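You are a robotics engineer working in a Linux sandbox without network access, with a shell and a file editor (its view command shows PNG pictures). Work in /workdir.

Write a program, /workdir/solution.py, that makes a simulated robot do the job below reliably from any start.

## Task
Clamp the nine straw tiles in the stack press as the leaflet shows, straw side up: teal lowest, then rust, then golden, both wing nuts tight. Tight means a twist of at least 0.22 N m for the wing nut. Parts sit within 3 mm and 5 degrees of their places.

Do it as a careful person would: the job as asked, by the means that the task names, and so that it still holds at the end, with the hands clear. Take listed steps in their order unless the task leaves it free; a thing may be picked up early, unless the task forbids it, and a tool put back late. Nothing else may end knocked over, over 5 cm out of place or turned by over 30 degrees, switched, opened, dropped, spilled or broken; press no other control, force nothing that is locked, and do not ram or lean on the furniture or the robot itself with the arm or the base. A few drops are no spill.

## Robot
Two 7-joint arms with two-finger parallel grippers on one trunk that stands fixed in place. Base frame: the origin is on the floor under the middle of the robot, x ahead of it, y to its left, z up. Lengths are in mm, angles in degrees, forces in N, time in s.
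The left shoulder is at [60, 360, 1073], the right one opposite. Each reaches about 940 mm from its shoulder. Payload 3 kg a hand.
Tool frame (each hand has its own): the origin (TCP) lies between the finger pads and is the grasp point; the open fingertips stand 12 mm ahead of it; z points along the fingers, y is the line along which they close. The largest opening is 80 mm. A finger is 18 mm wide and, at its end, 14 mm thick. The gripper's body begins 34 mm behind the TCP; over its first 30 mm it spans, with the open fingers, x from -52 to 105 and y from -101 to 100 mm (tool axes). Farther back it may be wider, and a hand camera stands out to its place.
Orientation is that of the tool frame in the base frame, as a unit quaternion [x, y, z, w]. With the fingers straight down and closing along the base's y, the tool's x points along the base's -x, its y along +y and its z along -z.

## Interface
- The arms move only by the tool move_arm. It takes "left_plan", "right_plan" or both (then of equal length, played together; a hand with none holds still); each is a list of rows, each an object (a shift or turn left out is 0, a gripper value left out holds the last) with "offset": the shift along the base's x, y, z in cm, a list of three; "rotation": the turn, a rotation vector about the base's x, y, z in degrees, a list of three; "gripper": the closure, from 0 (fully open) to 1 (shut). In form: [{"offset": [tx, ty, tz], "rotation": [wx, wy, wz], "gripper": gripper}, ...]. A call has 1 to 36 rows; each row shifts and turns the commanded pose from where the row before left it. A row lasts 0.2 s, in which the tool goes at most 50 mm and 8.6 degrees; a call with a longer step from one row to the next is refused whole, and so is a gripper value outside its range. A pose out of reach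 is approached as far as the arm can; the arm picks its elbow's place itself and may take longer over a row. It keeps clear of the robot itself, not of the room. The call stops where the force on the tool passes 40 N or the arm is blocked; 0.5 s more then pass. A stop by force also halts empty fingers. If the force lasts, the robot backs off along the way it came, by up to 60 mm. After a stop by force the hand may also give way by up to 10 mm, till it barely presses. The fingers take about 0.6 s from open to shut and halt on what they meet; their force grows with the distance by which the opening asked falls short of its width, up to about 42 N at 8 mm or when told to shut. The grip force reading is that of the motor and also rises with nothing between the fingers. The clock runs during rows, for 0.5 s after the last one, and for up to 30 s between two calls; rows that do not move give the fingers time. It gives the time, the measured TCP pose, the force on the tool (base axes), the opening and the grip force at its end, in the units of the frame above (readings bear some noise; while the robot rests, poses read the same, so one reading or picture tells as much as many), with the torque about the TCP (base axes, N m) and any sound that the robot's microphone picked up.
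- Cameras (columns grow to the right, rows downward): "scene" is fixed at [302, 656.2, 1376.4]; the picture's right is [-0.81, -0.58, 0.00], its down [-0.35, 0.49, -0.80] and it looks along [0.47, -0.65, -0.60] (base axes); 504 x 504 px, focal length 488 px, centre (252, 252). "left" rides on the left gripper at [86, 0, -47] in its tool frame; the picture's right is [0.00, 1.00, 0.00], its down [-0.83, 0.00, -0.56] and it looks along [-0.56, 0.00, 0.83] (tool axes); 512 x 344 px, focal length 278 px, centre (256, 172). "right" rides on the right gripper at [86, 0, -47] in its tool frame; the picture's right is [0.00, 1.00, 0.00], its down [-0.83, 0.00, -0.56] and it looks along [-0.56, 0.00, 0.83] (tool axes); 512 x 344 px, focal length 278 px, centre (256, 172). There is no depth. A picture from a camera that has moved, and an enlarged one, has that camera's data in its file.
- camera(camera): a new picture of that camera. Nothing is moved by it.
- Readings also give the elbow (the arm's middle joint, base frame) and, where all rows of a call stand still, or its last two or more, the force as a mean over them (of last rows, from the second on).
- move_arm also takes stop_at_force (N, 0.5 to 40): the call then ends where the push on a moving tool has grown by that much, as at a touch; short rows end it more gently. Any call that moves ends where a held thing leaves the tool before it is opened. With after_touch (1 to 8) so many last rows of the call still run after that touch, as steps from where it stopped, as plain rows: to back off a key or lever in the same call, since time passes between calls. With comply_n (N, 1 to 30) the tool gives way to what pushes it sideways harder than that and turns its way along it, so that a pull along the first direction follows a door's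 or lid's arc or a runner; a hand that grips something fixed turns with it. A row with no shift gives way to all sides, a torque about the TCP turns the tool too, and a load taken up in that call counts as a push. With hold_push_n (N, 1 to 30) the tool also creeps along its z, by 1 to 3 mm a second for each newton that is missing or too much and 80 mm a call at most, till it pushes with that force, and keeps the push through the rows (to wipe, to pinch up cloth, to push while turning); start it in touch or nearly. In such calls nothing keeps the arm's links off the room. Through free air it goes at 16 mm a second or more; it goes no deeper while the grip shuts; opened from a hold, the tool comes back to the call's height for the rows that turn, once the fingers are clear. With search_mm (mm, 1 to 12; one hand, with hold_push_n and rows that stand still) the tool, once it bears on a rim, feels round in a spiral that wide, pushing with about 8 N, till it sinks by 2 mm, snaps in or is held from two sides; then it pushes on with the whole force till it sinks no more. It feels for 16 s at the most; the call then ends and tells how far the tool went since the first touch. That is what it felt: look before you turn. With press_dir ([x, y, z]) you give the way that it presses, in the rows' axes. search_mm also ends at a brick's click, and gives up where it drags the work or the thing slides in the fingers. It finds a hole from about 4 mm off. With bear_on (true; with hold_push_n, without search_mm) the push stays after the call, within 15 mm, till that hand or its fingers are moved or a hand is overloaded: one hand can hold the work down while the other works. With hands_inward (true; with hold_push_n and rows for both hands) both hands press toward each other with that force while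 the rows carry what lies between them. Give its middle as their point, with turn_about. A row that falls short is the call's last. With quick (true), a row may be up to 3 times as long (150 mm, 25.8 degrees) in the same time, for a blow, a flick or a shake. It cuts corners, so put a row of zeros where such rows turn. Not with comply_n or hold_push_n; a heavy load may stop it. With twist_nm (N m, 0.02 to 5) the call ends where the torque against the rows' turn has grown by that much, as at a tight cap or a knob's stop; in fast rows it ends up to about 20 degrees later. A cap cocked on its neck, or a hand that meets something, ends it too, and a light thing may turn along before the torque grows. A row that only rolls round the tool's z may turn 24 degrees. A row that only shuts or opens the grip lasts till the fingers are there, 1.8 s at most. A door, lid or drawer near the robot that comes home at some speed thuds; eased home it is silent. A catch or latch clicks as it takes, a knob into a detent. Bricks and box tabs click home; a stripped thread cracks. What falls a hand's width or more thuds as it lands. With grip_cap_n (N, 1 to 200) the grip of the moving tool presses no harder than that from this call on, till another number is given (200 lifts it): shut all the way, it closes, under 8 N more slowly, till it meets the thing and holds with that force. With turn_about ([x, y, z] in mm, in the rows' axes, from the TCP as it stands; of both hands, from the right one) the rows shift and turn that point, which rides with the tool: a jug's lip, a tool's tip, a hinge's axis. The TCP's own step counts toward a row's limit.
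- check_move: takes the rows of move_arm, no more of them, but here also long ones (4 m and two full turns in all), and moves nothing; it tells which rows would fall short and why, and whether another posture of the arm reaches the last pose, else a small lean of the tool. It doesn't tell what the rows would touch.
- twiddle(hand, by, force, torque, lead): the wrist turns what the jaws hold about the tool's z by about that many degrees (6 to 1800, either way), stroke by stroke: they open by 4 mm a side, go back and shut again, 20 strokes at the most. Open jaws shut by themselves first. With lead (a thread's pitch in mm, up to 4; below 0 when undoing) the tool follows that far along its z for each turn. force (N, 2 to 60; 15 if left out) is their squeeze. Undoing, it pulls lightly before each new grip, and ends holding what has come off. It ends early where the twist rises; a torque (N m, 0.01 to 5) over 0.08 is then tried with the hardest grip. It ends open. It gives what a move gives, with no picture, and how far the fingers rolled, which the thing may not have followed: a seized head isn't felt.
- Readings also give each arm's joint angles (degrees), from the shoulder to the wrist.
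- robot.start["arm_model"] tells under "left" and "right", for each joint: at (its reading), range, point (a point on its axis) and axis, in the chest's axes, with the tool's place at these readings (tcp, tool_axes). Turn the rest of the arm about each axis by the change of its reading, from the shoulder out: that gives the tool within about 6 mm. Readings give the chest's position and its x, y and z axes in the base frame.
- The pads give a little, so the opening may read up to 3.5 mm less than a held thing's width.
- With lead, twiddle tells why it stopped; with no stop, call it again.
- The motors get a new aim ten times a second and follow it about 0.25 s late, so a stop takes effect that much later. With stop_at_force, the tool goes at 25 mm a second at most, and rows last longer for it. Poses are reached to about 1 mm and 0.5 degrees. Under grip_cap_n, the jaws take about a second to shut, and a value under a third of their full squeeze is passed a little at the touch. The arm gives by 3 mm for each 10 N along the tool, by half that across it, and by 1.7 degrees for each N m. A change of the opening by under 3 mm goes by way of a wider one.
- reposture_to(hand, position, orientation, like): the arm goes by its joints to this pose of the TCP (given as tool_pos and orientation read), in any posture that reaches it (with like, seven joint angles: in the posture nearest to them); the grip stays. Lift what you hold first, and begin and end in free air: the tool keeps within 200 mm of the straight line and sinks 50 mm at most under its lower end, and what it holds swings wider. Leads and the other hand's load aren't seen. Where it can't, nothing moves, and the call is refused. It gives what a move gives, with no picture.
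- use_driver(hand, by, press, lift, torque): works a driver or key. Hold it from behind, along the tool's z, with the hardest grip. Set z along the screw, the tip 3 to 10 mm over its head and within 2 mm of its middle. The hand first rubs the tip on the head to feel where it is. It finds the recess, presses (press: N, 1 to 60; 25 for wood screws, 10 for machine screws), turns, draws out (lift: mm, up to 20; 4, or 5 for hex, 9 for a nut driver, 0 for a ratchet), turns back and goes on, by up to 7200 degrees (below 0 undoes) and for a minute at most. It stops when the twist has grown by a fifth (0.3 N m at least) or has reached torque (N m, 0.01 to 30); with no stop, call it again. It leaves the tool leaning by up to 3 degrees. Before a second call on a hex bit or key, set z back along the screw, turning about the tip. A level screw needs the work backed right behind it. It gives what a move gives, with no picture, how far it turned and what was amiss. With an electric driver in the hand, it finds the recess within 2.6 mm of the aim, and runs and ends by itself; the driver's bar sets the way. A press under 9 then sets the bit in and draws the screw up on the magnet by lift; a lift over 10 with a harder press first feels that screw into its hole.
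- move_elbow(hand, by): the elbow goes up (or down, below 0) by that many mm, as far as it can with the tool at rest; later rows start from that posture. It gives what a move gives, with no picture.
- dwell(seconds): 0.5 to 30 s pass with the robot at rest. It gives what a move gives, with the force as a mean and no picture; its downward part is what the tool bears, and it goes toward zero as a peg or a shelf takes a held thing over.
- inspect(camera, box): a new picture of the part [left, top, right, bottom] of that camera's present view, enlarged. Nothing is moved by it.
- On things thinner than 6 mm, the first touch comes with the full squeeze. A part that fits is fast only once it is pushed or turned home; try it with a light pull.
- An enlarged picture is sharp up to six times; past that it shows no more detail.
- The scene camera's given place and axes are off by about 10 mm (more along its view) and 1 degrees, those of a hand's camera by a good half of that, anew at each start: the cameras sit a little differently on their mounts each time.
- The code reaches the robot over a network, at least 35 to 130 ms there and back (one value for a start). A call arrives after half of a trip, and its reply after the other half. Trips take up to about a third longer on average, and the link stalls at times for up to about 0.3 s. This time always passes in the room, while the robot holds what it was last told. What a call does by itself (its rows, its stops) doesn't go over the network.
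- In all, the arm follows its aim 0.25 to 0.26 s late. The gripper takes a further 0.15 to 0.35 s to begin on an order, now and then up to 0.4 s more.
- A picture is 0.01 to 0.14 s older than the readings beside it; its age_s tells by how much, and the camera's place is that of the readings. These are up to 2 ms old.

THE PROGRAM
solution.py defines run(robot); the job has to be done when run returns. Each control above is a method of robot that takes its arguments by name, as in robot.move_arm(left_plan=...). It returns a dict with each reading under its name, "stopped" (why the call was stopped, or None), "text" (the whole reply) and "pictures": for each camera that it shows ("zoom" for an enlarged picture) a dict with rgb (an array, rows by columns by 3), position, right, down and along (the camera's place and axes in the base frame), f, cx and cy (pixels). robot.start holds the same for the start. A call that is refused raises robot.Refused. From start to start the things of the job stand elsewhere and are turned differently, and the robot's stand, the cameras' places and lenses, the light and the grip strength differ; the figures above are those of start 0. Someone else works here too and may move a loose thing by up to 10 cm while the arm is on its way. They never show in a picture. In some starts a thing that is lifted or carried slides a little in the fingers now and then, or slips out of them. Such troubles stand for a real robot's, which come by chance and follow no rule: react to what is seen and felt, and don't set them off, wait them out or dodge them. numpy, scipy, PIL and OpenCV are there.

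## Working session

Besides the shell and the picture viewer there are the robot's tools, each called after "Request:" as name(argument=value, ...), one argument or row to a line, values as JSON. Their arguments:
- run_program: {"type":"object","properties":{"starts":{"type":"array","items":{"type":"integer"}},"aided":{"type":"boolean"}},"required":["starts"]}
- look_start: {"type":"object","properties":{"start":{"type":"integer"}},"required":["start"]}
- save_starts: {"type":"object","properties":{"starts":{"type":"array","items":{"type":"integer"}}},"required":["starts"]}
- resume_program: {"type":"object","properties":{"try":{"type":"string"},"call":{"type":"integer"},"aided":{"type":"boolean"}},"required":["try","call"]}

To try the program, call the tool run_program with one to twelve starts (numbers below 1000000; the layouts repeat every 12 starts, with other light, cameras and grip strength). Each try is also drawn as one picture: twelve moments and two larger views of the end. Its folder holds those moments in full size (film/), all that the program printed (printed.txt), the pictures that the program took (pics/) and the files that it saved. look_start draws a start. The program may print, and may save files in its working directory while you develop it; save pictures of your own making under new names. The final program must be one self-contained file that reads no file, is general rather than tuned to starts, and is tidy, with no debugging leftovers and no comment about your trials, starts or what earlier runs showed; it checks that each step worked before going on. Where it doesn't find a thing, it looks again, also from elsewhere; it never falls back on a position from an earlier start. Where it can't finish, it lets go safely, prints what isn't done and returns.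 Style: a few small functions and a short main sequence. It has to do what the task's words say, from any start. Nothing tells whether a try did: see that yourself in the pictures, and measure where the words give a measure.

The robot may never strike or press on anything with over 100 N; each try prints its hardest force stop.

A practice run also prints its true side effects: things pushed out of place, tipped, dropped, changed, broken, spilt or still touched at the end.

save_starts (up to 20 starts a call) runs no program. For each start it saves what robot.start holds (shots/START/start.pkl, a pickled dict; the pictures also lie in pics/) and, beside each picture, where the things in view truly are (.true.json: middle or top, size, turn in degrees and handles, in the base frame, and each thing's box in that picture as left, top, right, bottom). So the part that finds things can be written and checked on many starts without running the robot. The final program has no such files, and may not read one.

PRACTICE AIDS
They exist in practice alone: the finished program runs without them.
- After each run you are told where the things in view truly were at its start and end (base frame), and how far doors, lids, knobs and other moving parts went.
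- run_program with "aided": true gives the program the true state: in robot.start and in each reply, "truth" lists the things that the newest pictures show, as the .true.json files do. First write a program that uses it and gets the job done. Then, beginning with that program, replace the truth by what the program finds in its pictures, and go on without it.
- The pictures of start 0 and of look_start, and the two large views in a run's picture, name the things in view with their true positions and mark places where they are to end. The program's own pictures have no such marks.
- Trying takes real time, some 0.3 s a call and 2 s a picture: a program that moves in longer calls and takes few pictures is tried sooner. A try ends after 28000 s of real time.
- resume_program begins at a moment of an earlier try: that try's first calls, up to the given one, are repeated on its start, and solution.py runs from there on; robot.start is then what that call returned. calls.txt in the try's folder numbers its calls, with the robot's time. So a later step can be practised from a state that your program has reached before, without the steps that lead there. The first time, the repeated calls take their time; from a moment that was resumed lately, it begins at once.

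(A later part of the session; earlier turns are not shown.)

Request:
run_program(
  starts=[65,66,68,69,70,71,72,73,74,75,76,79],
)

```text
start 65: the program ran to its end; ended at 1826 s after 1035 calls; force stops 0; side effects: none; picture: runs/030_start65/film.png
truly, at the start (base frame, mm): iron press base middle [781.0, -14.0, 795.0], turned -98.0 degrees; teal straw tile middle [767.0, -322.0, 745.0], turned -85.0 degrees; teal straw tile middle [597.0, -134.0, 745.0], turned -89.0 degrees; teal straw tile middle [941.0, -378.0, 745.0], turned -100.0 degrees; beaded caul middle [658.0, 316.0, 747.0], turned -82.0 degrees; rust straw tile middle [679.0, -401.0, 745.0], turned -66.0 degrees; rust straw tile middle [734.0, -214.0, 745.0], turned -92.0 degrees; rust straw tile middle [841.0, -352.0, 745.0], turned -98.0 degrees; beaded caul middle [755.0, 270.0, 747.0], turned -93.0 degrees; golden straw tile middle [809.0, -202.0, 745.0], turned -100.0 degrees; golden straw tile middle [646.0, -310.0, 745.0], turned -107.0 degrees; golden straw tile middle [759.0, -437.0, 745.0], turned -86.0 degrees; dark pressure bar middle [839.0, 290.0, 749.0], turned -91.0 degrees; thick washer middle [643.0, 126.0, 744.0], turned -57.0 degrees; thick washer middle [627.0, 68.0, 744.0], turned -118.0 degrees; wing nut middle [676.0, -14.0, 751.0], turned -97.0 degrees
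truly, at the end (base frame, mm): iron press base middle [780.0, -14.0, 795.0], turned -98.0 degrees; teal straw tile middle [788.0, 46.0, 767.0], turned -8.0 degrees; teal straw tile middle [780.0, -13.0, 767.0], turned 172.0 degrees; teal straw tile middle [772.0, -73.0, 767.0], turned 172.0 degrees; beaded caul middle [781.0, -13.0, 779.0], turned -97.0 degrees; rust straw tile middle [780.0, -13.0, 788.0], turned 83.0 degrees; rust straw tile middle [774.0, -73.0, 788.0], turned -97.0 degrees; rust straw tile middle [788.0, 46.0, 788.0], turned -7.0 degrees; beaded caul middle [781.0, -15.0, 800.0], turned 82.0 degrees; golden straw tile middle [788.0, 44.0, 810.0], turned -98.0 degrees; golden straw tile middle [782.0, -14.0, 810.0], turned -98.0 degrees; golden straw tile middle [774.0, -74.0, 810.0], turned -98.0 degrees; dark pressure bar middle [781.0, -15.0, 824.0], turned -98.0 degrees; thick washer middle [795.0, 95.0, 837.0], turned -66.0 degrees; thick washer middle [766.0, -124.0, 837.0], turned -152.0 degrees; wing nut middle [765.0, -123.0, 852.0], turned -60.0 degrees
The nine tiles are in the press, and both wing nuts are tight.

start 66: the program ran to its end; ended at 1887 s after 1085 calls; force stops 0; side effects: none; picture: runs/030_start66/film.png
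truly, at the start (base frame, mm): iron press base middle [773.0, -26.0, 795.0], turned -78.0 degrees; teal straw tile middle [757.0, -309.0, 745.0], turned -105.0 degrees; teal straw tile middle [625.0, -189.0, 745.0], turned -109.0 degrees; teal straw tile middle [840.0, -424.0, 745.0], turned -99.0 degrees; beaded caul middle [652.0, 267.0, 747.0], turned -83.0 degrees; rust straw tile middle [654.0, -389.0, 745.0], turned -87.0 degrees; rust straw tile middle [743.0, -227.0, 745.0], turned -73.0 degrees; rust straw tile middle [870.0, -322.0, 745.0], turned -100.0 degrees; beaded caul middle [762.0, 279.0, 747.0], turned -85.0 degrees; golden straw tile middle [828.0, -227.0, 745.0], turned -74.0 degrees; golden straw tile middle [652.0, -303.0, 745.0], turned -105.0 degrees; golden straw tile middle [753.0, -431.0, 745.0], turned -57.0 degrees; dark pressure bar middle [879.0, 322.0, 749.0], turned -88.0 degrees; thick washer middle [668.0, 107.0, 744.0], turned -88.0 degrees; thick washer middle [670.0, 19.0, 744.0], turned -71.0 degrees; wing nut middle [622.0, -2.0, 751.0], turned -70.0 degrees
truly, at the end (base frame, mm): iron press base middle [773.0, -26.0, 795.0], turned -78.0 degrees; teal straw tile middle [761.0, 33.0, 767.0], turned -78.0 degrees; teal straw tile middle [773.0, -25.0, 767.0], turned 102.0 degrees; teal straw tile middle [786.0, -84.0, 767.0], turned -168.0 degrees; beaded caul middle [774.0, -26.0, 779.0], turned -78.0 degrees; rust straw tile middle [774.0, -26.0, 788.0], turned -168.0 degrees; rust straw tile middle [762.0, 32.0, 789.0], turned 12.0 degrees; beaded caul middle [774.0, -26.0, 801.0], turned -78.0 degrees; golden straw tile middle [761.0, 32.0, 810.0], turned 102.0 degrees; dark pressure bar middle [774.0, -25.0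, 824.0], turned -78.0 degrees; thick washer middle [751.0, 82.0, 837.0], turned -102.0 degrees; wing nut middle [795.0, -133.0, 852.0], turned -21.0 degrees; wing nut middle [750.0, 82.0, 852.0], turned -118.0 degrees; crank wheel middle [670.0, 560.0, 760.0], turned -90.0 degrees
The nine tiles are in the press, and both wing nuts are tight.

start 68: the program ran to its end; ended at 1717 s after 959 calls; force stops 0; side effects: none; picture: runs/030_start68/film.png
truly, at the start (base frame, mm): iron press base middle [776.0, -37.0, 795.0], turned -101.0 degrees; teal straw tile middle [738.0, -313.0, 745.0], turned -90.0 degrees; teal straw tile middle [610.0, -206.0, 745.0], turned -92.0 degrees; teal straw tile middle [927.0, -352.0, 745.0], turned -47.0 degrees; beaded caul middle [615.0, 319.0, 747.0], turned -82.0 degrees; rust straw tile middle [587.0, -401.0, 745.0], turned -93.0 degrees; rust straw tile middle [752.0, -220.0, 745.0], turned -93.0 degrees; rust straw tile middle [909.0, -232.0, 745.0], turned -68.0 degrees; beaded caul middle [722.0, 335.0, 747.0], turned -95.0 degrees; golden straw tile middle [831.0, -228.0, 745.0], turned -76.0 degrees; golden straw tile middle [621.0, -326.0, 745.0], turned -76.0 degrees; golden straw tile middle [795.0, -427.0, 745.0], turned -56.0 degrees; dark pressure bar middle [843.0, 263.0, 749.0], turned -90.0 degrees; thick washer middle [690.0, 144.0, 744.0], turned -64.0 degrees; thick washer middle [650.0, -63.0, 744.0], turned -106.0 degrees; wing nut middle [620.0, 24.0, 751.0], turned -106.0 degrees
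truly, at the end (base frame, mm): iron press base middle [775.0, -37.0, 795.0], turned -101.0 degrees; teal straw tile middle [787.0, 23.0, 767.0], turned -101.0 degrees; teal straw tile middle [775.0, -36.0, 767.0], turned -101.0 degrees; teal straw tile middle [764.0, -95.0, 767.0], turned -101.0 degrees; beaded caul middle [775.0, -36.0, 779.0], turned -101.0 degrees; rust straw tile middle [775.0, -36.0, 788.0], turned -101.0 degrees; rust straw tile middle [787.0, 23.0, 789.0], turned -101.0 degrees; rust straw tile middle [763.0, -95.0, 788.0], turned 169.0 degrees; beaded caul middle [776.0, -38.0, 801.0], turned -101.0 degrees; golden straw tile middle [775.0, -38.0, 810.0], turned -11.0 degrees; golden straw tile middle [788.0, 21.0, 810.0], turned 79.0 degrees; dark pressure bar middle [776.0, -37.0, 824.0], turned -101.0 degrees; thick washer middle [796.0, 71.0, 837.0], turned -75.0 degrees; thick washer middle [755.0, -145.0, 837.0], turned -65.0 degrees; wing nut middle [796.0, 71.0, 852.0], turned -131.0 degrees; wing nut middle [754.0, -145.0, 852.0], turned -21.0 degrees
The nine tiles are in the press, and both wing nuts are tight.

start 69: the program ran to its end; ended at 1908 s after 1065 calls; force stops 0; side effects: none; picture: runs/030_start69/film.png
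truly, at the start (base frame, mm): iron press base middle [776.0, -17.0, 795.0], turned -97.0 degrees; teal straw tile middle [763.0, -311.0, 745.0], turned -93.0 degrees; teal straw tile middle [611.0, -185.0, 745.0], turned -70.0 degrees; teal straw tile middle [909.0, -321.0, 745.0], turned -63.0 degrees; beaded caul middle [674.0, 269.0, 747.0], turned -91.0 degrees; rust straw tile middle [617.0, -406.0, 745.0], turned -125.0 degrees; rust straw tile middle [732.0, -214.0, 745.0], turned -115.0 degrees; rust straw tile middle [834.0, -320.0, 745.0], turned -90.0 degrees; beaded caul middle [752.0, 320.0, 747.0], turned -90.0 degrees; golden straw tile middle [891.0, -185.0, 745.0], turned -118.0 degrees; golden straw tile middle [677.0, -311.0, 745.0], turned -90.0 degrees; golden straw tile middle [798.0, -427.0, 745.0], turned -58.0 degrees; dark pressure bar middle [855.0, 325.0, 749.0], turned -102.0 degrees; thick washer middle [601.0, 43.0, 744.0], turned -58.0 degrees; thick washer middle [657.0, 81.0, 744.0], turned -116.0 degrees; wing nut middle [649.0, -28.0, 751.0], turned -110.0 degrees
truly, at the end (base frame, mm): iron press base middle [776.0, -17.0, 795.0], turned -97.0 degrees; teal straw tile middle [768.0, -76.0, 767.0], turned -7.0 degrees; teal straw tile middle [775.0, -16.0, 767.0], turned -7.0 degrees; teal straw tile middle [784.0, 43.0, 767.0], turned -8.0 degrees; beaded caul middle [775.0, -16.0, 779.0], turned 83.0 degrees; rust straw tile middle [775.0, -16.0, 788.0], turned -7.0 degrees; rust straw tile middle [783.0, 43.0, 788.0], turned -97.0 degrees; rust straw tile middle [768.0, -75.0, 788.0], turned -97.0 degrees; beaded caul middle [777.0, -16.0, 801.0], turned -97.0 degrees; dark pressure bar middle [777.0, -16.0, 824.0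], turned 83.0 degrees; thick washer middle [791.0, 93.0, 837.0], turned -45.0 degrees; thick washer middle [763.0, -126.0, 837.0], turned -95.0 degrees; wing nut middle [762.0, -126.0, 852.0], turned 8.0 degrees; wing nut middle [790.0, 92.0, 852.0], turned 45.0 degrees; crank wheel middle [670.0, 560.0, 760.0], turned -90.0 degrees
The nine tiles are in the press, and both wing nuts are tight.

start 70: the program ran to its end; ended at 2029 s after 1123 calls; force stops 0; side effects: none; picture: runs/030_start70/film.png
truly, at the start (base frame, mm): iron press base middle [769.0, 14.0, 795.0], turned -87.0 degrees; teal straw tile middle [767.0, -310.0, 745.0], turned -92.0 degrees; teal straw tile middle [665.0, -166.0, 745.0], turned -93.0 degrees; teal straw tile middle [908.0, -370.0, 745.0], turned -122.0 degrees; beaded caul middle [601.0, 268.0, 747.0], turned -94.0 degrees; rust straw tile middle [633.0, -388.0, 745.0], turned -100.0 degrees; rust straw tile middle [737.0, -173.0, 745.0], turned -86.0 degrees; rust straw tile middle [833.0, -302.0, 745.0], turned -87.0 degrees; beaded caul middle [719.0, 312.0, 747.0], turned -98.0 degrees; golden straw tile middle [851.0, -196.0, 745.0], turned -91.0 degrees; golden straw tile middle [595.0, -223.0, 745.0], turned -97.0 degrees; golden straw tile middle [722.0, -384.0, 745.0], turned -64.0 degrees; dark pressure bar middle [835.0, 318.0, 749.0], turned -91.0 degrees; thick washer middle [662.0, 95.0, 744.0], turned -117.0 degrees; thick washer middle [632.0, 33.0, 744.0], turned -93.0 degrees; wing nut middle [654.0, -51.0, 751.0], turned -89.0 degrees
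truly, at the end (base frame, mm): iron press base middle [767.0, 15.0, 795.0], turned -86.0 degrees; teal straw tile middle [763.0, 75.0, 767.0], turned 4.0 degrees; teal straw tile middle [767.0, 16.0, 767.0], turned 4.0 degrees; teal straw tile middle [771.0, -44.0, 767.0], turned -176.0 degrees; beaded caul middle [767.0, 16.0, 779.0], turned -86.0 degrees; rust straw tile middle [770.0, -43.0, 788.0], turned -86.0 degrees; rust straw tile middle [767.0, 15.0, 788.0], turned -176.0 degrees; beaded caul middle [767.0, 16.0, 800.0], turned -86.0 degrees; golden straw tile middle [766.0, 16.0, 810.0], turned -86.0 degrees; dark pressure bar middle [768.0, 15.0, 824.0], turned -86.0 degrees; thick washer middle [760.0, 125.0, 837.0], turned -146.0 degrees; thick washer middle [775.0, -94.0, 837.0], turned -48.0 degrees; wing nut middle [775.0, -95.0, 852.0], turned 3.0 degrees; wing nut middle [759.0, 125.0, 852.0], turned -165.0 degrees; crank wheel middle [670.0, 560.0, 760.0], turned -90.0 degrees
The nine tiles are in the press, and both wing nuts are tight.

start 71: the program ran to its end; ended at 1797 s after 1044 calls; force stops 0; side effects: none; picture: runs/030_start71/film.png
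truly, at the start (base frame, mm): iron press base middle [769.0, 4.0, 795.0], turned -82.0 degrees; teal straw tile middle [761.0, -324.0, 745.0], turned -89.0 degrees; teal straw tile middle [665.0, -232.0, 745.0], turned -115.0 degrees; teal straw tile middle [910.0, -281.0, 745.0], turned -83.0 degrees; beaded caul middle [609.0, 313.0, 747.0], turned -88.0 degrees; rust straw tile middle [644.0, -420.0, 745.0], turned -76.0 degrees; rust straw tile middle [750.0, -239.0, 745.0], turned -63.0 degrees; rust straw tile middle [923.0, -199.0, 745.0], turned -54.0 degrees; beaded caul middle [740.0, 327.0, 747.0], turned -83.0 degrees; golden straw tile middle [834.0, -228.0, 745.0], turned -105.0 degrees; golden straw tile middle [624.0, -335.0, 745.0], turned -85.0 degrees; golden straw tile middle [838.0, -427.0, 745.0], turned -69.0 degrees; dark pressure bar middle [831.0, 345.0, 749.0], turned -88.0 degrees; thick washer middle [670.0, 122.0, 744.0], turned -71.0 degrees; thick washer middle [631.0, -52.0, 744.0], turned -98.0 degrees; wing nut middle [621.0, 2.0, 751.0], turned -91.0 degrees
truly, at the end (base frame, mm): iron press base middle [769.0, 4.0, 795.0], turned -82.0 degrees; teal straw tile middle [770.0, 5.0, 767.0], turned 8.0 degrees; teal straw tile middle [777.0, -55.0, 767.0], turned -82.0 degrees; teal straw tile middle [761.0, 64.0, 767.0], turned 8.0 degrees; beaded caul middle [770.0, 4.0, 801.0], turned -82.0 degrees; rust straw tile middle [771.0, 4.0, 788.0], turned 98.0 degrees; rust straw tile middle [762.0, 65.0, 788.0], turned -82.0 degrees; rust straw tile middle [779.0, -54.0, 788.0], turned 8.0 degrees; beaded caul middle [770.0, 5.0, 779.0], turned -82.0 degrees; golden straw tile middle [770.0, 3.0, 810.0], turned -82.0 degrees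; golden straw tile middle [762.0, 62.0, 810.0], turned 8.0 degrees; golden straw tile middle [779.0, -56.0, 810.0], turned -82.0 degrees; dark pressure bar middle [770.0, 4.0, 824.0], turned -82.0 degrees; thick washer middle [785.0, -105.0, 837.0], turned -2.0 degrees; thick washer middle [754.0, 113.0, 837.0], turned -32.0 degrees; wing nut middle [754.0, 113.0, 852.0], turned -107.0 degrees
The nine tiles are in the press, and both wing nuts are tight.

start 72: the program ran to its end; ended at 1967 s after 1096 calls; force stops 0; side effects: none; picture: runs/030_start72/film.png
truly, at the start (base frame, mm): iron press base middle [776.0, -7.0, 795.0], turned -92.0 degrees; teal straw tile middle [756.0, -310.0, 745.0], turned -94.0 degrees; teal straw tile middle [618.0, -102.0, 745.0], turned -59.0 degrees; teal straw tile middle [880.0, -401.0, 745.0], turned -113.0 degrees; beaded caul middle [589.0, 235.0, 747.0], turned -92.0 degrees; rust straw tile middle [663.0, -387.0, 745.0], turned -67.0 degrees; rust straw tile middle [662.0, -229.0, 745.0], turned -114.0 degrees; rust straw tile middle [875.0, -321.0, 745.0], turned -51.0 degrees; beaded caul middle [731.0, 317.0, 747.0], turned -97.0 degrees; golden straw tile middle [846.0, -239.0, 745.0], turned -94.0 degrees; golden straw tile middle [748.0, -222.0, 745.0], turned -117.0 degrees; golden straw tile middle [749.0, -404.0, 745.0], turned -103.0 degrees; dark pressure bar middle [833.0, 302.0, 749.0], turned -91.0 degrees; thick washer middle [609.0, 70.0, 744.0], turned -81.0 degrees; thick washer middle [655.0, 54.0, 744.0], turned -91.0 degrees; wing nut middle [627.0, 3.0, 751.0], turned -104.0 degrees
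truly, at the end (base frame, mm): iron press base middle [775.0, -7.0, 795.0], turned -93.0 degrees; teal straw tile middle [778.0, 53.0, 767.0], turned -3.0 degrees; teal straw tile middle [775.0, -7.0, 767.0], turned -3.0 degrees; teal straw tile middle [773.0, -67.0, 767.0], turned 177.0 degrees; beaded caul middle [775.0, -7.0, 779.0], turned -93.0 degrees; rust straw tile middle [778.0, 54.0, 789.0], turned -3.0 degrees; rust straw tile middle [776.0, -6.0, 788.0], turned 177.0 degrees; rust straw tile middle [772.0, -66.0, 788.0], turned -3.0 degrees; beaded caul middle [776.0, -7.0, 800.0], turned -93.0 degrees; dark pressure bar middle [776.0, -7.0, 824.0], turned -93.0 degrees; thick washer middle [781.0, 102.0, 837.0], turned -84.0 degrees; wing nut middle [781.0, 103.0, 852.0], turned 50.0 degrees; wing nut middle [769.0, -117.0, 851.0], turned -73.0 degrees; crank wheel middle [670.0, 560.0, 760.0], turned -90.0 degrees
The nine tiles are in the press, and both wing nuts are tight.

start 73: the program ran to its end; ended at 1838 s after 1058 calls; force stops 0; side effects: none; picture: runs/030_start73/film.png
truly, at the start (base frame, mm): iron press base middle [773.0, -2.0, 795.0], turned -83.0 degrees; teal straw tile middle [761.0, -302.0, 745.0], turned -77.0 degrees; teal straw tile middle [618.0, -214.0, 745.0], turned -95.0 degrees; teal straw tile middle [900.0, -414.0, 745.0], turned -87.0 degrees; beaded caul middle [651.0, 263.0, 747.0], turned -86.0 degrees; rust straw tile middle [654.0, -428.0, 745.0], turned -87.0 degrees; rust straw tile middle [712.0, -196.0, 745.0], turned -94.0 degrees; rust straw tile middle [836.0, -323.0, 745.0], turned -87.0 degrees; beaded caul middle [747.0, 292.0, 747.0], turned -83.0 degrees;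 golden straw tile middle [791.0, -204.0, 745.0], turned -78.0 degrees; golden straw tile middle [634.0, -316.0, 745.0], turned -112.0 degrees; golden straw tile middle [755.0, -401.0, 745.0], turned -93.0 degrees; dark pressure bar middle [895.0, 285.0, 749.0], turned -76.0 degrees; thick washer middle [593.0, 59.0, 744.0], turned -97.0 degrees; thick washer middle [676.0, -45.0, 744.0], turned -84.0 degrees; wing nut middle [629.0, -16.0, 751.0], turned -79.0 degrees
truly, at the end (base frame, mm): iron press base middle [773.0, -2.0, 795.0], turned -83.0 degrees; teal straw tile middle [765.0, 58.0, 767.0], turned 6.0 degrees; teal straw tile middle [772.0, -2.0, 767.0], turned 7.0 degrees; teal straw tile middle [779.0, -61.0, 767.0], turned -173.0 degrees; beaded caul middle [772.0, -2.0, 779.0], turned -83.0 degrees; rust straw tile middle [779.0, -61.0, 788.0], turned -83.0 degrees; rust straw tile middle [773.0, -1.0, 788.0], turned -173.0 degrees; rust straw tile middle [765.0, 57.0, 789.0], turned 7.0 degrees; beaded caul middle [773.0, -2.0, 800.0], turned 97.0 degrees; golden straw tile middle [779.0, -61.0, 810.0], turned -83.0 degrees; golden straw tile middle [773.0, -1.0, 810.0], turned -83.0 degrees; golden straw tile middle [767.0, 57.0, 810.0], turned 7.0 degrees; dark pressure bar middle [774.0, -2.0, 824.0], turned -83.0 degrees; thick washer middle [760.0, 107.0, 837.0], turned -76.0 degrees; thick washer middle [787.0, -112.0, 837.0], turned -17.0 degrees; wing nut middle [760.0, 107.0, 852.0], turned -164.0 degrees
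The nine tiles are in the press, and both wing nuts are tight.

start 74: the program ran to its end; ended at 1880 s after 1042 calls; force stops 0; side effects: none; picture: runs/030_start74/film.png
truly, at the start (base frame, mm): iron press base middle [770.0, -12.0, 795.0], turned -98.0 degrees; teal straw tile middle [747.0, -290.0, 745.0], turned -95.0 degrees; teal straw tile middle [649.0, -174.0, 745.0], turned -117.0 degrees; teal straw tile middle [929.0, -351.0, 745.0], turned -104.0 degrees; beaded caul middle [619.0, 318.0, 747.0], turned -92.0 degrees; rust straw tile middle [594.0, -359.0, 745.0], turned -104.0 degrees; rust straw tile middle [741.0, -203.0, 745.0], turned -85.0 degrees; rust straw tile middle [823.0, -316.0, 745.0], turned -121.0 degrees; beaded caul middle [727.0, 310.0, 747.0], turned -100.0 degrees; golden straw tile middle [856.0, -211.0, 745.0], turned -98.0 degrees; golden straw tile middle [608.0, -267.0, 745.0], turned -125.0 degrees; golden straw tile middle [859.0, -424.0, 745.0], turned -97.0 degrees; dark pressure bar middle [837.0, 332.0, 749.0], turned -96.0 degrees; thick washer middle [642.0, 141.0, 744.0], turned -123.0 degrees; thick washer middle [677.0, 82.0, 744.0], turned -100.0 degrees; wing nut middle [631.0, -11.0, 751.0], turned -108.0 degrees
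truly, at the end (base frame, mm): iron press base middle [769.0, -12.0, 795.0], turned -98.0 degrees; teal straw tile middle [769.0, -11.0, 767.0], turned -8.0 degrees; teal straw tile middle [778.0, 48.0, 767.0], turned -98.0 degrees; teal straw tile middle [760.0, -70.0, 767.0], turned 172.0 degrees; beaded caul middle [769.0, -11.0, 779.0], turned -98.0 degrees; rust straw tile middle [760.0, -70.0, 788.0], turned -98.0 degrees; rust straw tile middle [778.0, 48.0, 788.0], turned -98.0 degrees; rust straw tile middle [770.0, -11.0, 788.0], turned -98.0 degrees; beaded caul middle [769.0, -12.0, 800.0], turned -98.0 degrees; golden straw tile middle [760.0, -72.0, 810.0], turned -8.0 degrees; golden straw tile middle [770.0, -13.0, 810.0], turned -98.0 degrees; golden straw tile middle [778.0, 47.0, 810.0], turned -8.0 degrees; dark pressure bar middle [770.0, -11.0, 824.0], turned 82.0 degrees; thick washer middle [785.0, 97.0, 837.0], turned -135.0 degrees; thick washer middle [755.0, -121.0, 837.0], turned -63.0 degrees; wing nut middle [754.0, -121.0, 852.0], turned 8.0 degrees
The nine tiles are in the press, and both wing nuts are tight.

start 75: the program ran to its end; ended at 2017 s after 869 calls; force stops 1, the hardest at 40 N; side effects: none; picture: runs/030_start75/film.png
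truly, at the start (base frame, mm): iron press base middle [778.0, -39.0, 795.0], turned -100.0 degrees; teal straw tile middle [736.0, -310.0, 745.0], turned -87.0 degrees; teal straw tile middle [625.0, -233.0, 745.0], turned -78.0 degrees; teal straw tile middle [885.0, -395.0, 745.0], turned -102.0 degrees; beaded caul middle [625.0, 301.0, 747.0], turned -74.0 degrees; rust straw tile middle [593.0, -388.0, 745.0], turned -74.0 degrees; rust straw tile middle [737.0, -231.0, 745.0], turned -115.0 degrees; rust straw tile middle [883.0, -298.0, 745.0], turned -64.0 degrees; beaded caul middle [736.0, 273.0, 747.0], turned -91.0 degrees; golden straw tile middle [834.0, -225.0, 745.0], turned -96.0 degrees; golden straw tile middle [664.0, -314.0, 745.0], turned -88.0 degrees; golden straw tile middle [741.0, -434.0, 745.0], turned -70.0 degrees; dark pressure bar middle [866.0, 321.0, 749.0], turned -96.0 degrees; thick washer middle [615.0, 115.0, 744.0], turned -91.0 degrees; thick washer middle [629.0, 67.0, 744.0], turned -89.0 degrees; wing nut middle [665.0, -23.0, 751.0], turned -75.0 degrees
truly, at the end (base frame, mm): iron press base middle [777.0, -39.0, 795.0], turned -100.0 degrees; teal straw tile middle [787.0, 20.0, 767.0], turned -10.0 degrees; beaded caul middle [777.0, -40.0, 779.0], turned -100.0 degrees; rust straw tile middle [786.0, 19.0, 789.0], turned -10.0 degrees; beaded caul middle [778.0, -40.0, 801.0], turned -100.0 degrees; dark pressure bar middle [777.0, -40.0, 825.0], turned 80.0 degrees; thick washer middle [796.0, 69.0, 838.0], turned -94.0 degrees; thick washer middle [758.0, -147.0, 838.0], turned -106.0 degrees; wing nut middle [665.0, -23.0, 751.0], turned -75.0 degrees; wing nut middle [796.0, 69.0, 859.0], turned 26.0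 degrees
Not done: the toppled wing nut is not where it was. The press is not clamped. Parts not on it: 2 x wing nut.

start 76: the program ran to its end; ended at 2000 s after 1049 calls; force stops 0; side effects: none; picture: runs/030_start76/film.png
truly, at the start (base frame, mm): iron press base middle [794.0, -28.0, 795.0], turned -73.0 degrees; teal straw tile middle [738.0, -324.0, 745.0], turned -86.0 degrees; teal straw tile middle [614.0, -174.0, 745.0], turned -111.0 degrees; teal straw tile middle [832.0, -387.0, 745.0], turned -99.0 degrees; beaded caul middle [639.0, 324.0, 747.0], turned -83.0 degrees; rust straw tile middle [589.0, -288.0, 745.0], turned -83.0 degrees; rust straw tile middle [757.0, -224.0, 745.0], turned -75.0 degrees; rust straw tile middle [817.0, -313.0, 745.0], turned -67.0 degrees; beaded caul middle [783.0, 299.0, 747.0], turned -116.0 degrees; golden straw tile middle [869.0, -216.0, 745.0], turned -107.0 degrees; golden straw tile middle [681.0, -255.0, 745.0], turned -98.0 degrees; golden straw tile middle [762.0, -413.0, 745.0], turned -92.0 degrees; dark pressure bar middle [939.0, 297.0, 749.0], turned -76.0 degrees; thick washer middle [659.0, 89.0, 744.0], turned -80.0 degrees; thick washer middle [619.0, 0.0, 744.0], turned -124.0 degrees; wing nut middle [679.0, -40.0, 751.0], turned -81.0 degrees
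truly, at the end (base frame, mm): iron press base middle [794.0, -28.0, 795.0], turned -73.0 degrees; teal straw tile middle [777.0, 30.0, 767.0], turned 17.0 degrees; teal straw tile middle [795.0, -27.0, 767.0], turned -73.0 degrees; beaded caul middle [795.0, -27.0, 779.0], turned -73.0 degrees; rust straw tile middle [777.0, 30.0, 789.0], turned 17.0 degrees; rust straw tile middle [795.0, -27.0, 788.0], turned -73.0 degrees; beaded caul middle [795.0, -28.0, 800.0], turned -73.0 degrees; dark pressure bar middle [795.0, -28.0, 824.0], turned -73.0 degrees; thick washer middle [827.0, -133.0, 837.0], turned -84.0 degrees; thick washer middle [763.0, 78.0, 837.0], turned -96.0 degrees; wing nut middle [826.0, -133.0, 852.0], turned -2.0 degrees; wing nut middle [763.0, 78.0, 852.0], turned -153.0 degrees; crank wheel middle [670.0, 560.0, 760.0], turned -90.0 degrees
The nine tiles are in the press, and both wing nuts are tight.

start 79: the program ran to its end; ended at 1829 s after 964 calls; force stops 0; side effects: none; picture: runs/030_start79/film.png
truly, at the start (base frame, mm): iron press base middle [754.0, -15.0, 795.0], turned -95.0 degrees; teal straw tile middle [752.0, -296.0, 745.0], turned -98.0 degrees; teal straw tile middle [673.0, -217.0, 745.0], turned -82.0 degrees; teal straw tile middle [925.0, -363.0, 745.0], turned -113.0 degrees; beaded caul middle [651.0, 302.0, 747.0], turned -84.0 degrees; rust straw tile middle [666.0, -392.0, 745.0], turned -69.0 degrees; rust straw tile middle [746.0, -203.0, 745.0], turned -79.0 degrees; rust straw tile middle [829.0, -347.0, 745.0], turned -108.0 degrees; beaded caul middle [744.0, 344.0, 747.0], turned -92.0 degrees; golden straw tile middle [826.0, -251.0, 745.0], turned -87.0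 degrees; golden straw tile middle [594.0, -218.0, 745.0], turned -94.0 degrees; golden straw tile middle [737.0, -390.0, 745.0], turned -89.0 degrees; dark pressure bar middle [909.0, 298.0, 749.0], turned -75.0 degrees; thick washer middle [604.0, 67.0, 744.0], turned -100.0 degrees; thick washer middle [652.0, 26.0, 744.0], turned -84.0 degrees; wing nut middle [638.0, -40.0, 751.0], turned -99.0 degrees
truly, at the end (base frame, mm): iron press base middle [754.0, -15.0, 795.0], turned -95.0 degrees; teal straw tile middle [759.0, 45.0, 767.0], turned -95.0 degrees; teal straw tile middle [755.0, -15.0, 767.0], turned -5.0 degrees; teal straw tile middle [749.0, -75.0, 767.0], turned 175.0 degrees; beaded caul middle [755.0, -15.0, 779.0], turned -95.0 degrees; rust straw tile middle [756.0, -16.0, 788.0], turned -5.0 degrees; rust straw tile middle [750.0, -76.0, 788.0], turned -95.0 degrees; rust straw tile middle [760.0, 45.0, 789.0], turned -95.0 degrees; beaded caul middle [754.0, -15.0, 801.0], turned -95.0 degrees; golden straw tile middle [748.0, -74.0, 810.0], turned -5.0 degrees; golden straw tile middle [753.0, -15.0, 810.0], turned -95.0 degrees; dark pressure bar middle [755.0, -15.0, 824.0], turned -95.0 degrees; thick washer middle [764.0, 94.0, 837.0], turned -106.0 degrees; thick washer middle [745.0, -126.0, 837.0], turned -13.0 degrees; wing nut middle [745.0, -125.0, 852.0], turned -35.0 degrees; wing nut middle [764.0, 94.0, 852.0], turned -117.0 degrees
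The nine tiles are in the press, and both wing nuts are tight.
```

```bash
cd /workdir; ls runs/030_start75; ls runs/030_start75/pics | grep -c png; ls runs/030_start75/pics | grep png | sed -n 68,110p | tr '\n' ' '; grep -n camera runs/030_start75/calls.txt | sed -n 68,100p | awk '{printf "%s %s; ", $1, $2}'; grep -v "move_arm$\|camera$" runs/030_start75/calls.txt | head
```

```text
calls.txt
film
film.png
pics
printed.txt
solution.py
172
463_right.png 467_left.png 471_right.png 474_right.png 484_left.png 488_right.png 493_right.png 497_left.png 501_right.png 504_right.png 508_left.png 512_left.png 516_left.png 521_left.png 525_right.png 528_right.png 534_left.png 538_right.png 541_right.png 546_left.png 552_left.png 557_right.png 560_right.png 565_left.png 569_right.png 572_right.png 582_left.png 586_right.png 589_right.png 594_left.png 598_right.png 603_right.png 608_left.png 613_left.png 618_right.png 622_right.png 629_left.png 634_right.png 637_right.png 643_left.png 646_left.png 651_left.png 656_right.png 423:423 857.9; 432:432 900.6; 436:436 909.9; 440:440 917.1; 444:444 927.5; 448:448 937.3; 451:451 943.2; 455:455 964.0; 458:458 969.4; 462:462 978.6; 467:467 990.6; 471:471 1000.4; 474:474 1006.5; 479:479 1017.8; 483:483 1027.6; 486:486 1033.4; 491:491 1056.9; 497:497 1070.5; 501:501 1079.8; 504:504 1085.6; 509:509 1096.7; 513:513 1106.1; 516:516 1111.7; 525:525 1154.1; 529:529 1163.3; 532:532 1169.3; 537:537 1180.6; 541:541 1190.2; 545:545 1196.7; 550:550 1217.7; 555:555 1226.8; 560:560 1237.7; 564:564 1244.8; 30 62.5 s move_elbow
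477 1014.6 s move_elbow
507 1093.4 s move_elbow
543 1193.5 s move_elbow
558 1234.5 s move_elbow
568 1254.0 s move_elbow
572 1260.7 s move_elbow
581 1290.0 s move_elbow
594 1313.8 s move_elbow
603 1335.7 s move_elbow
```

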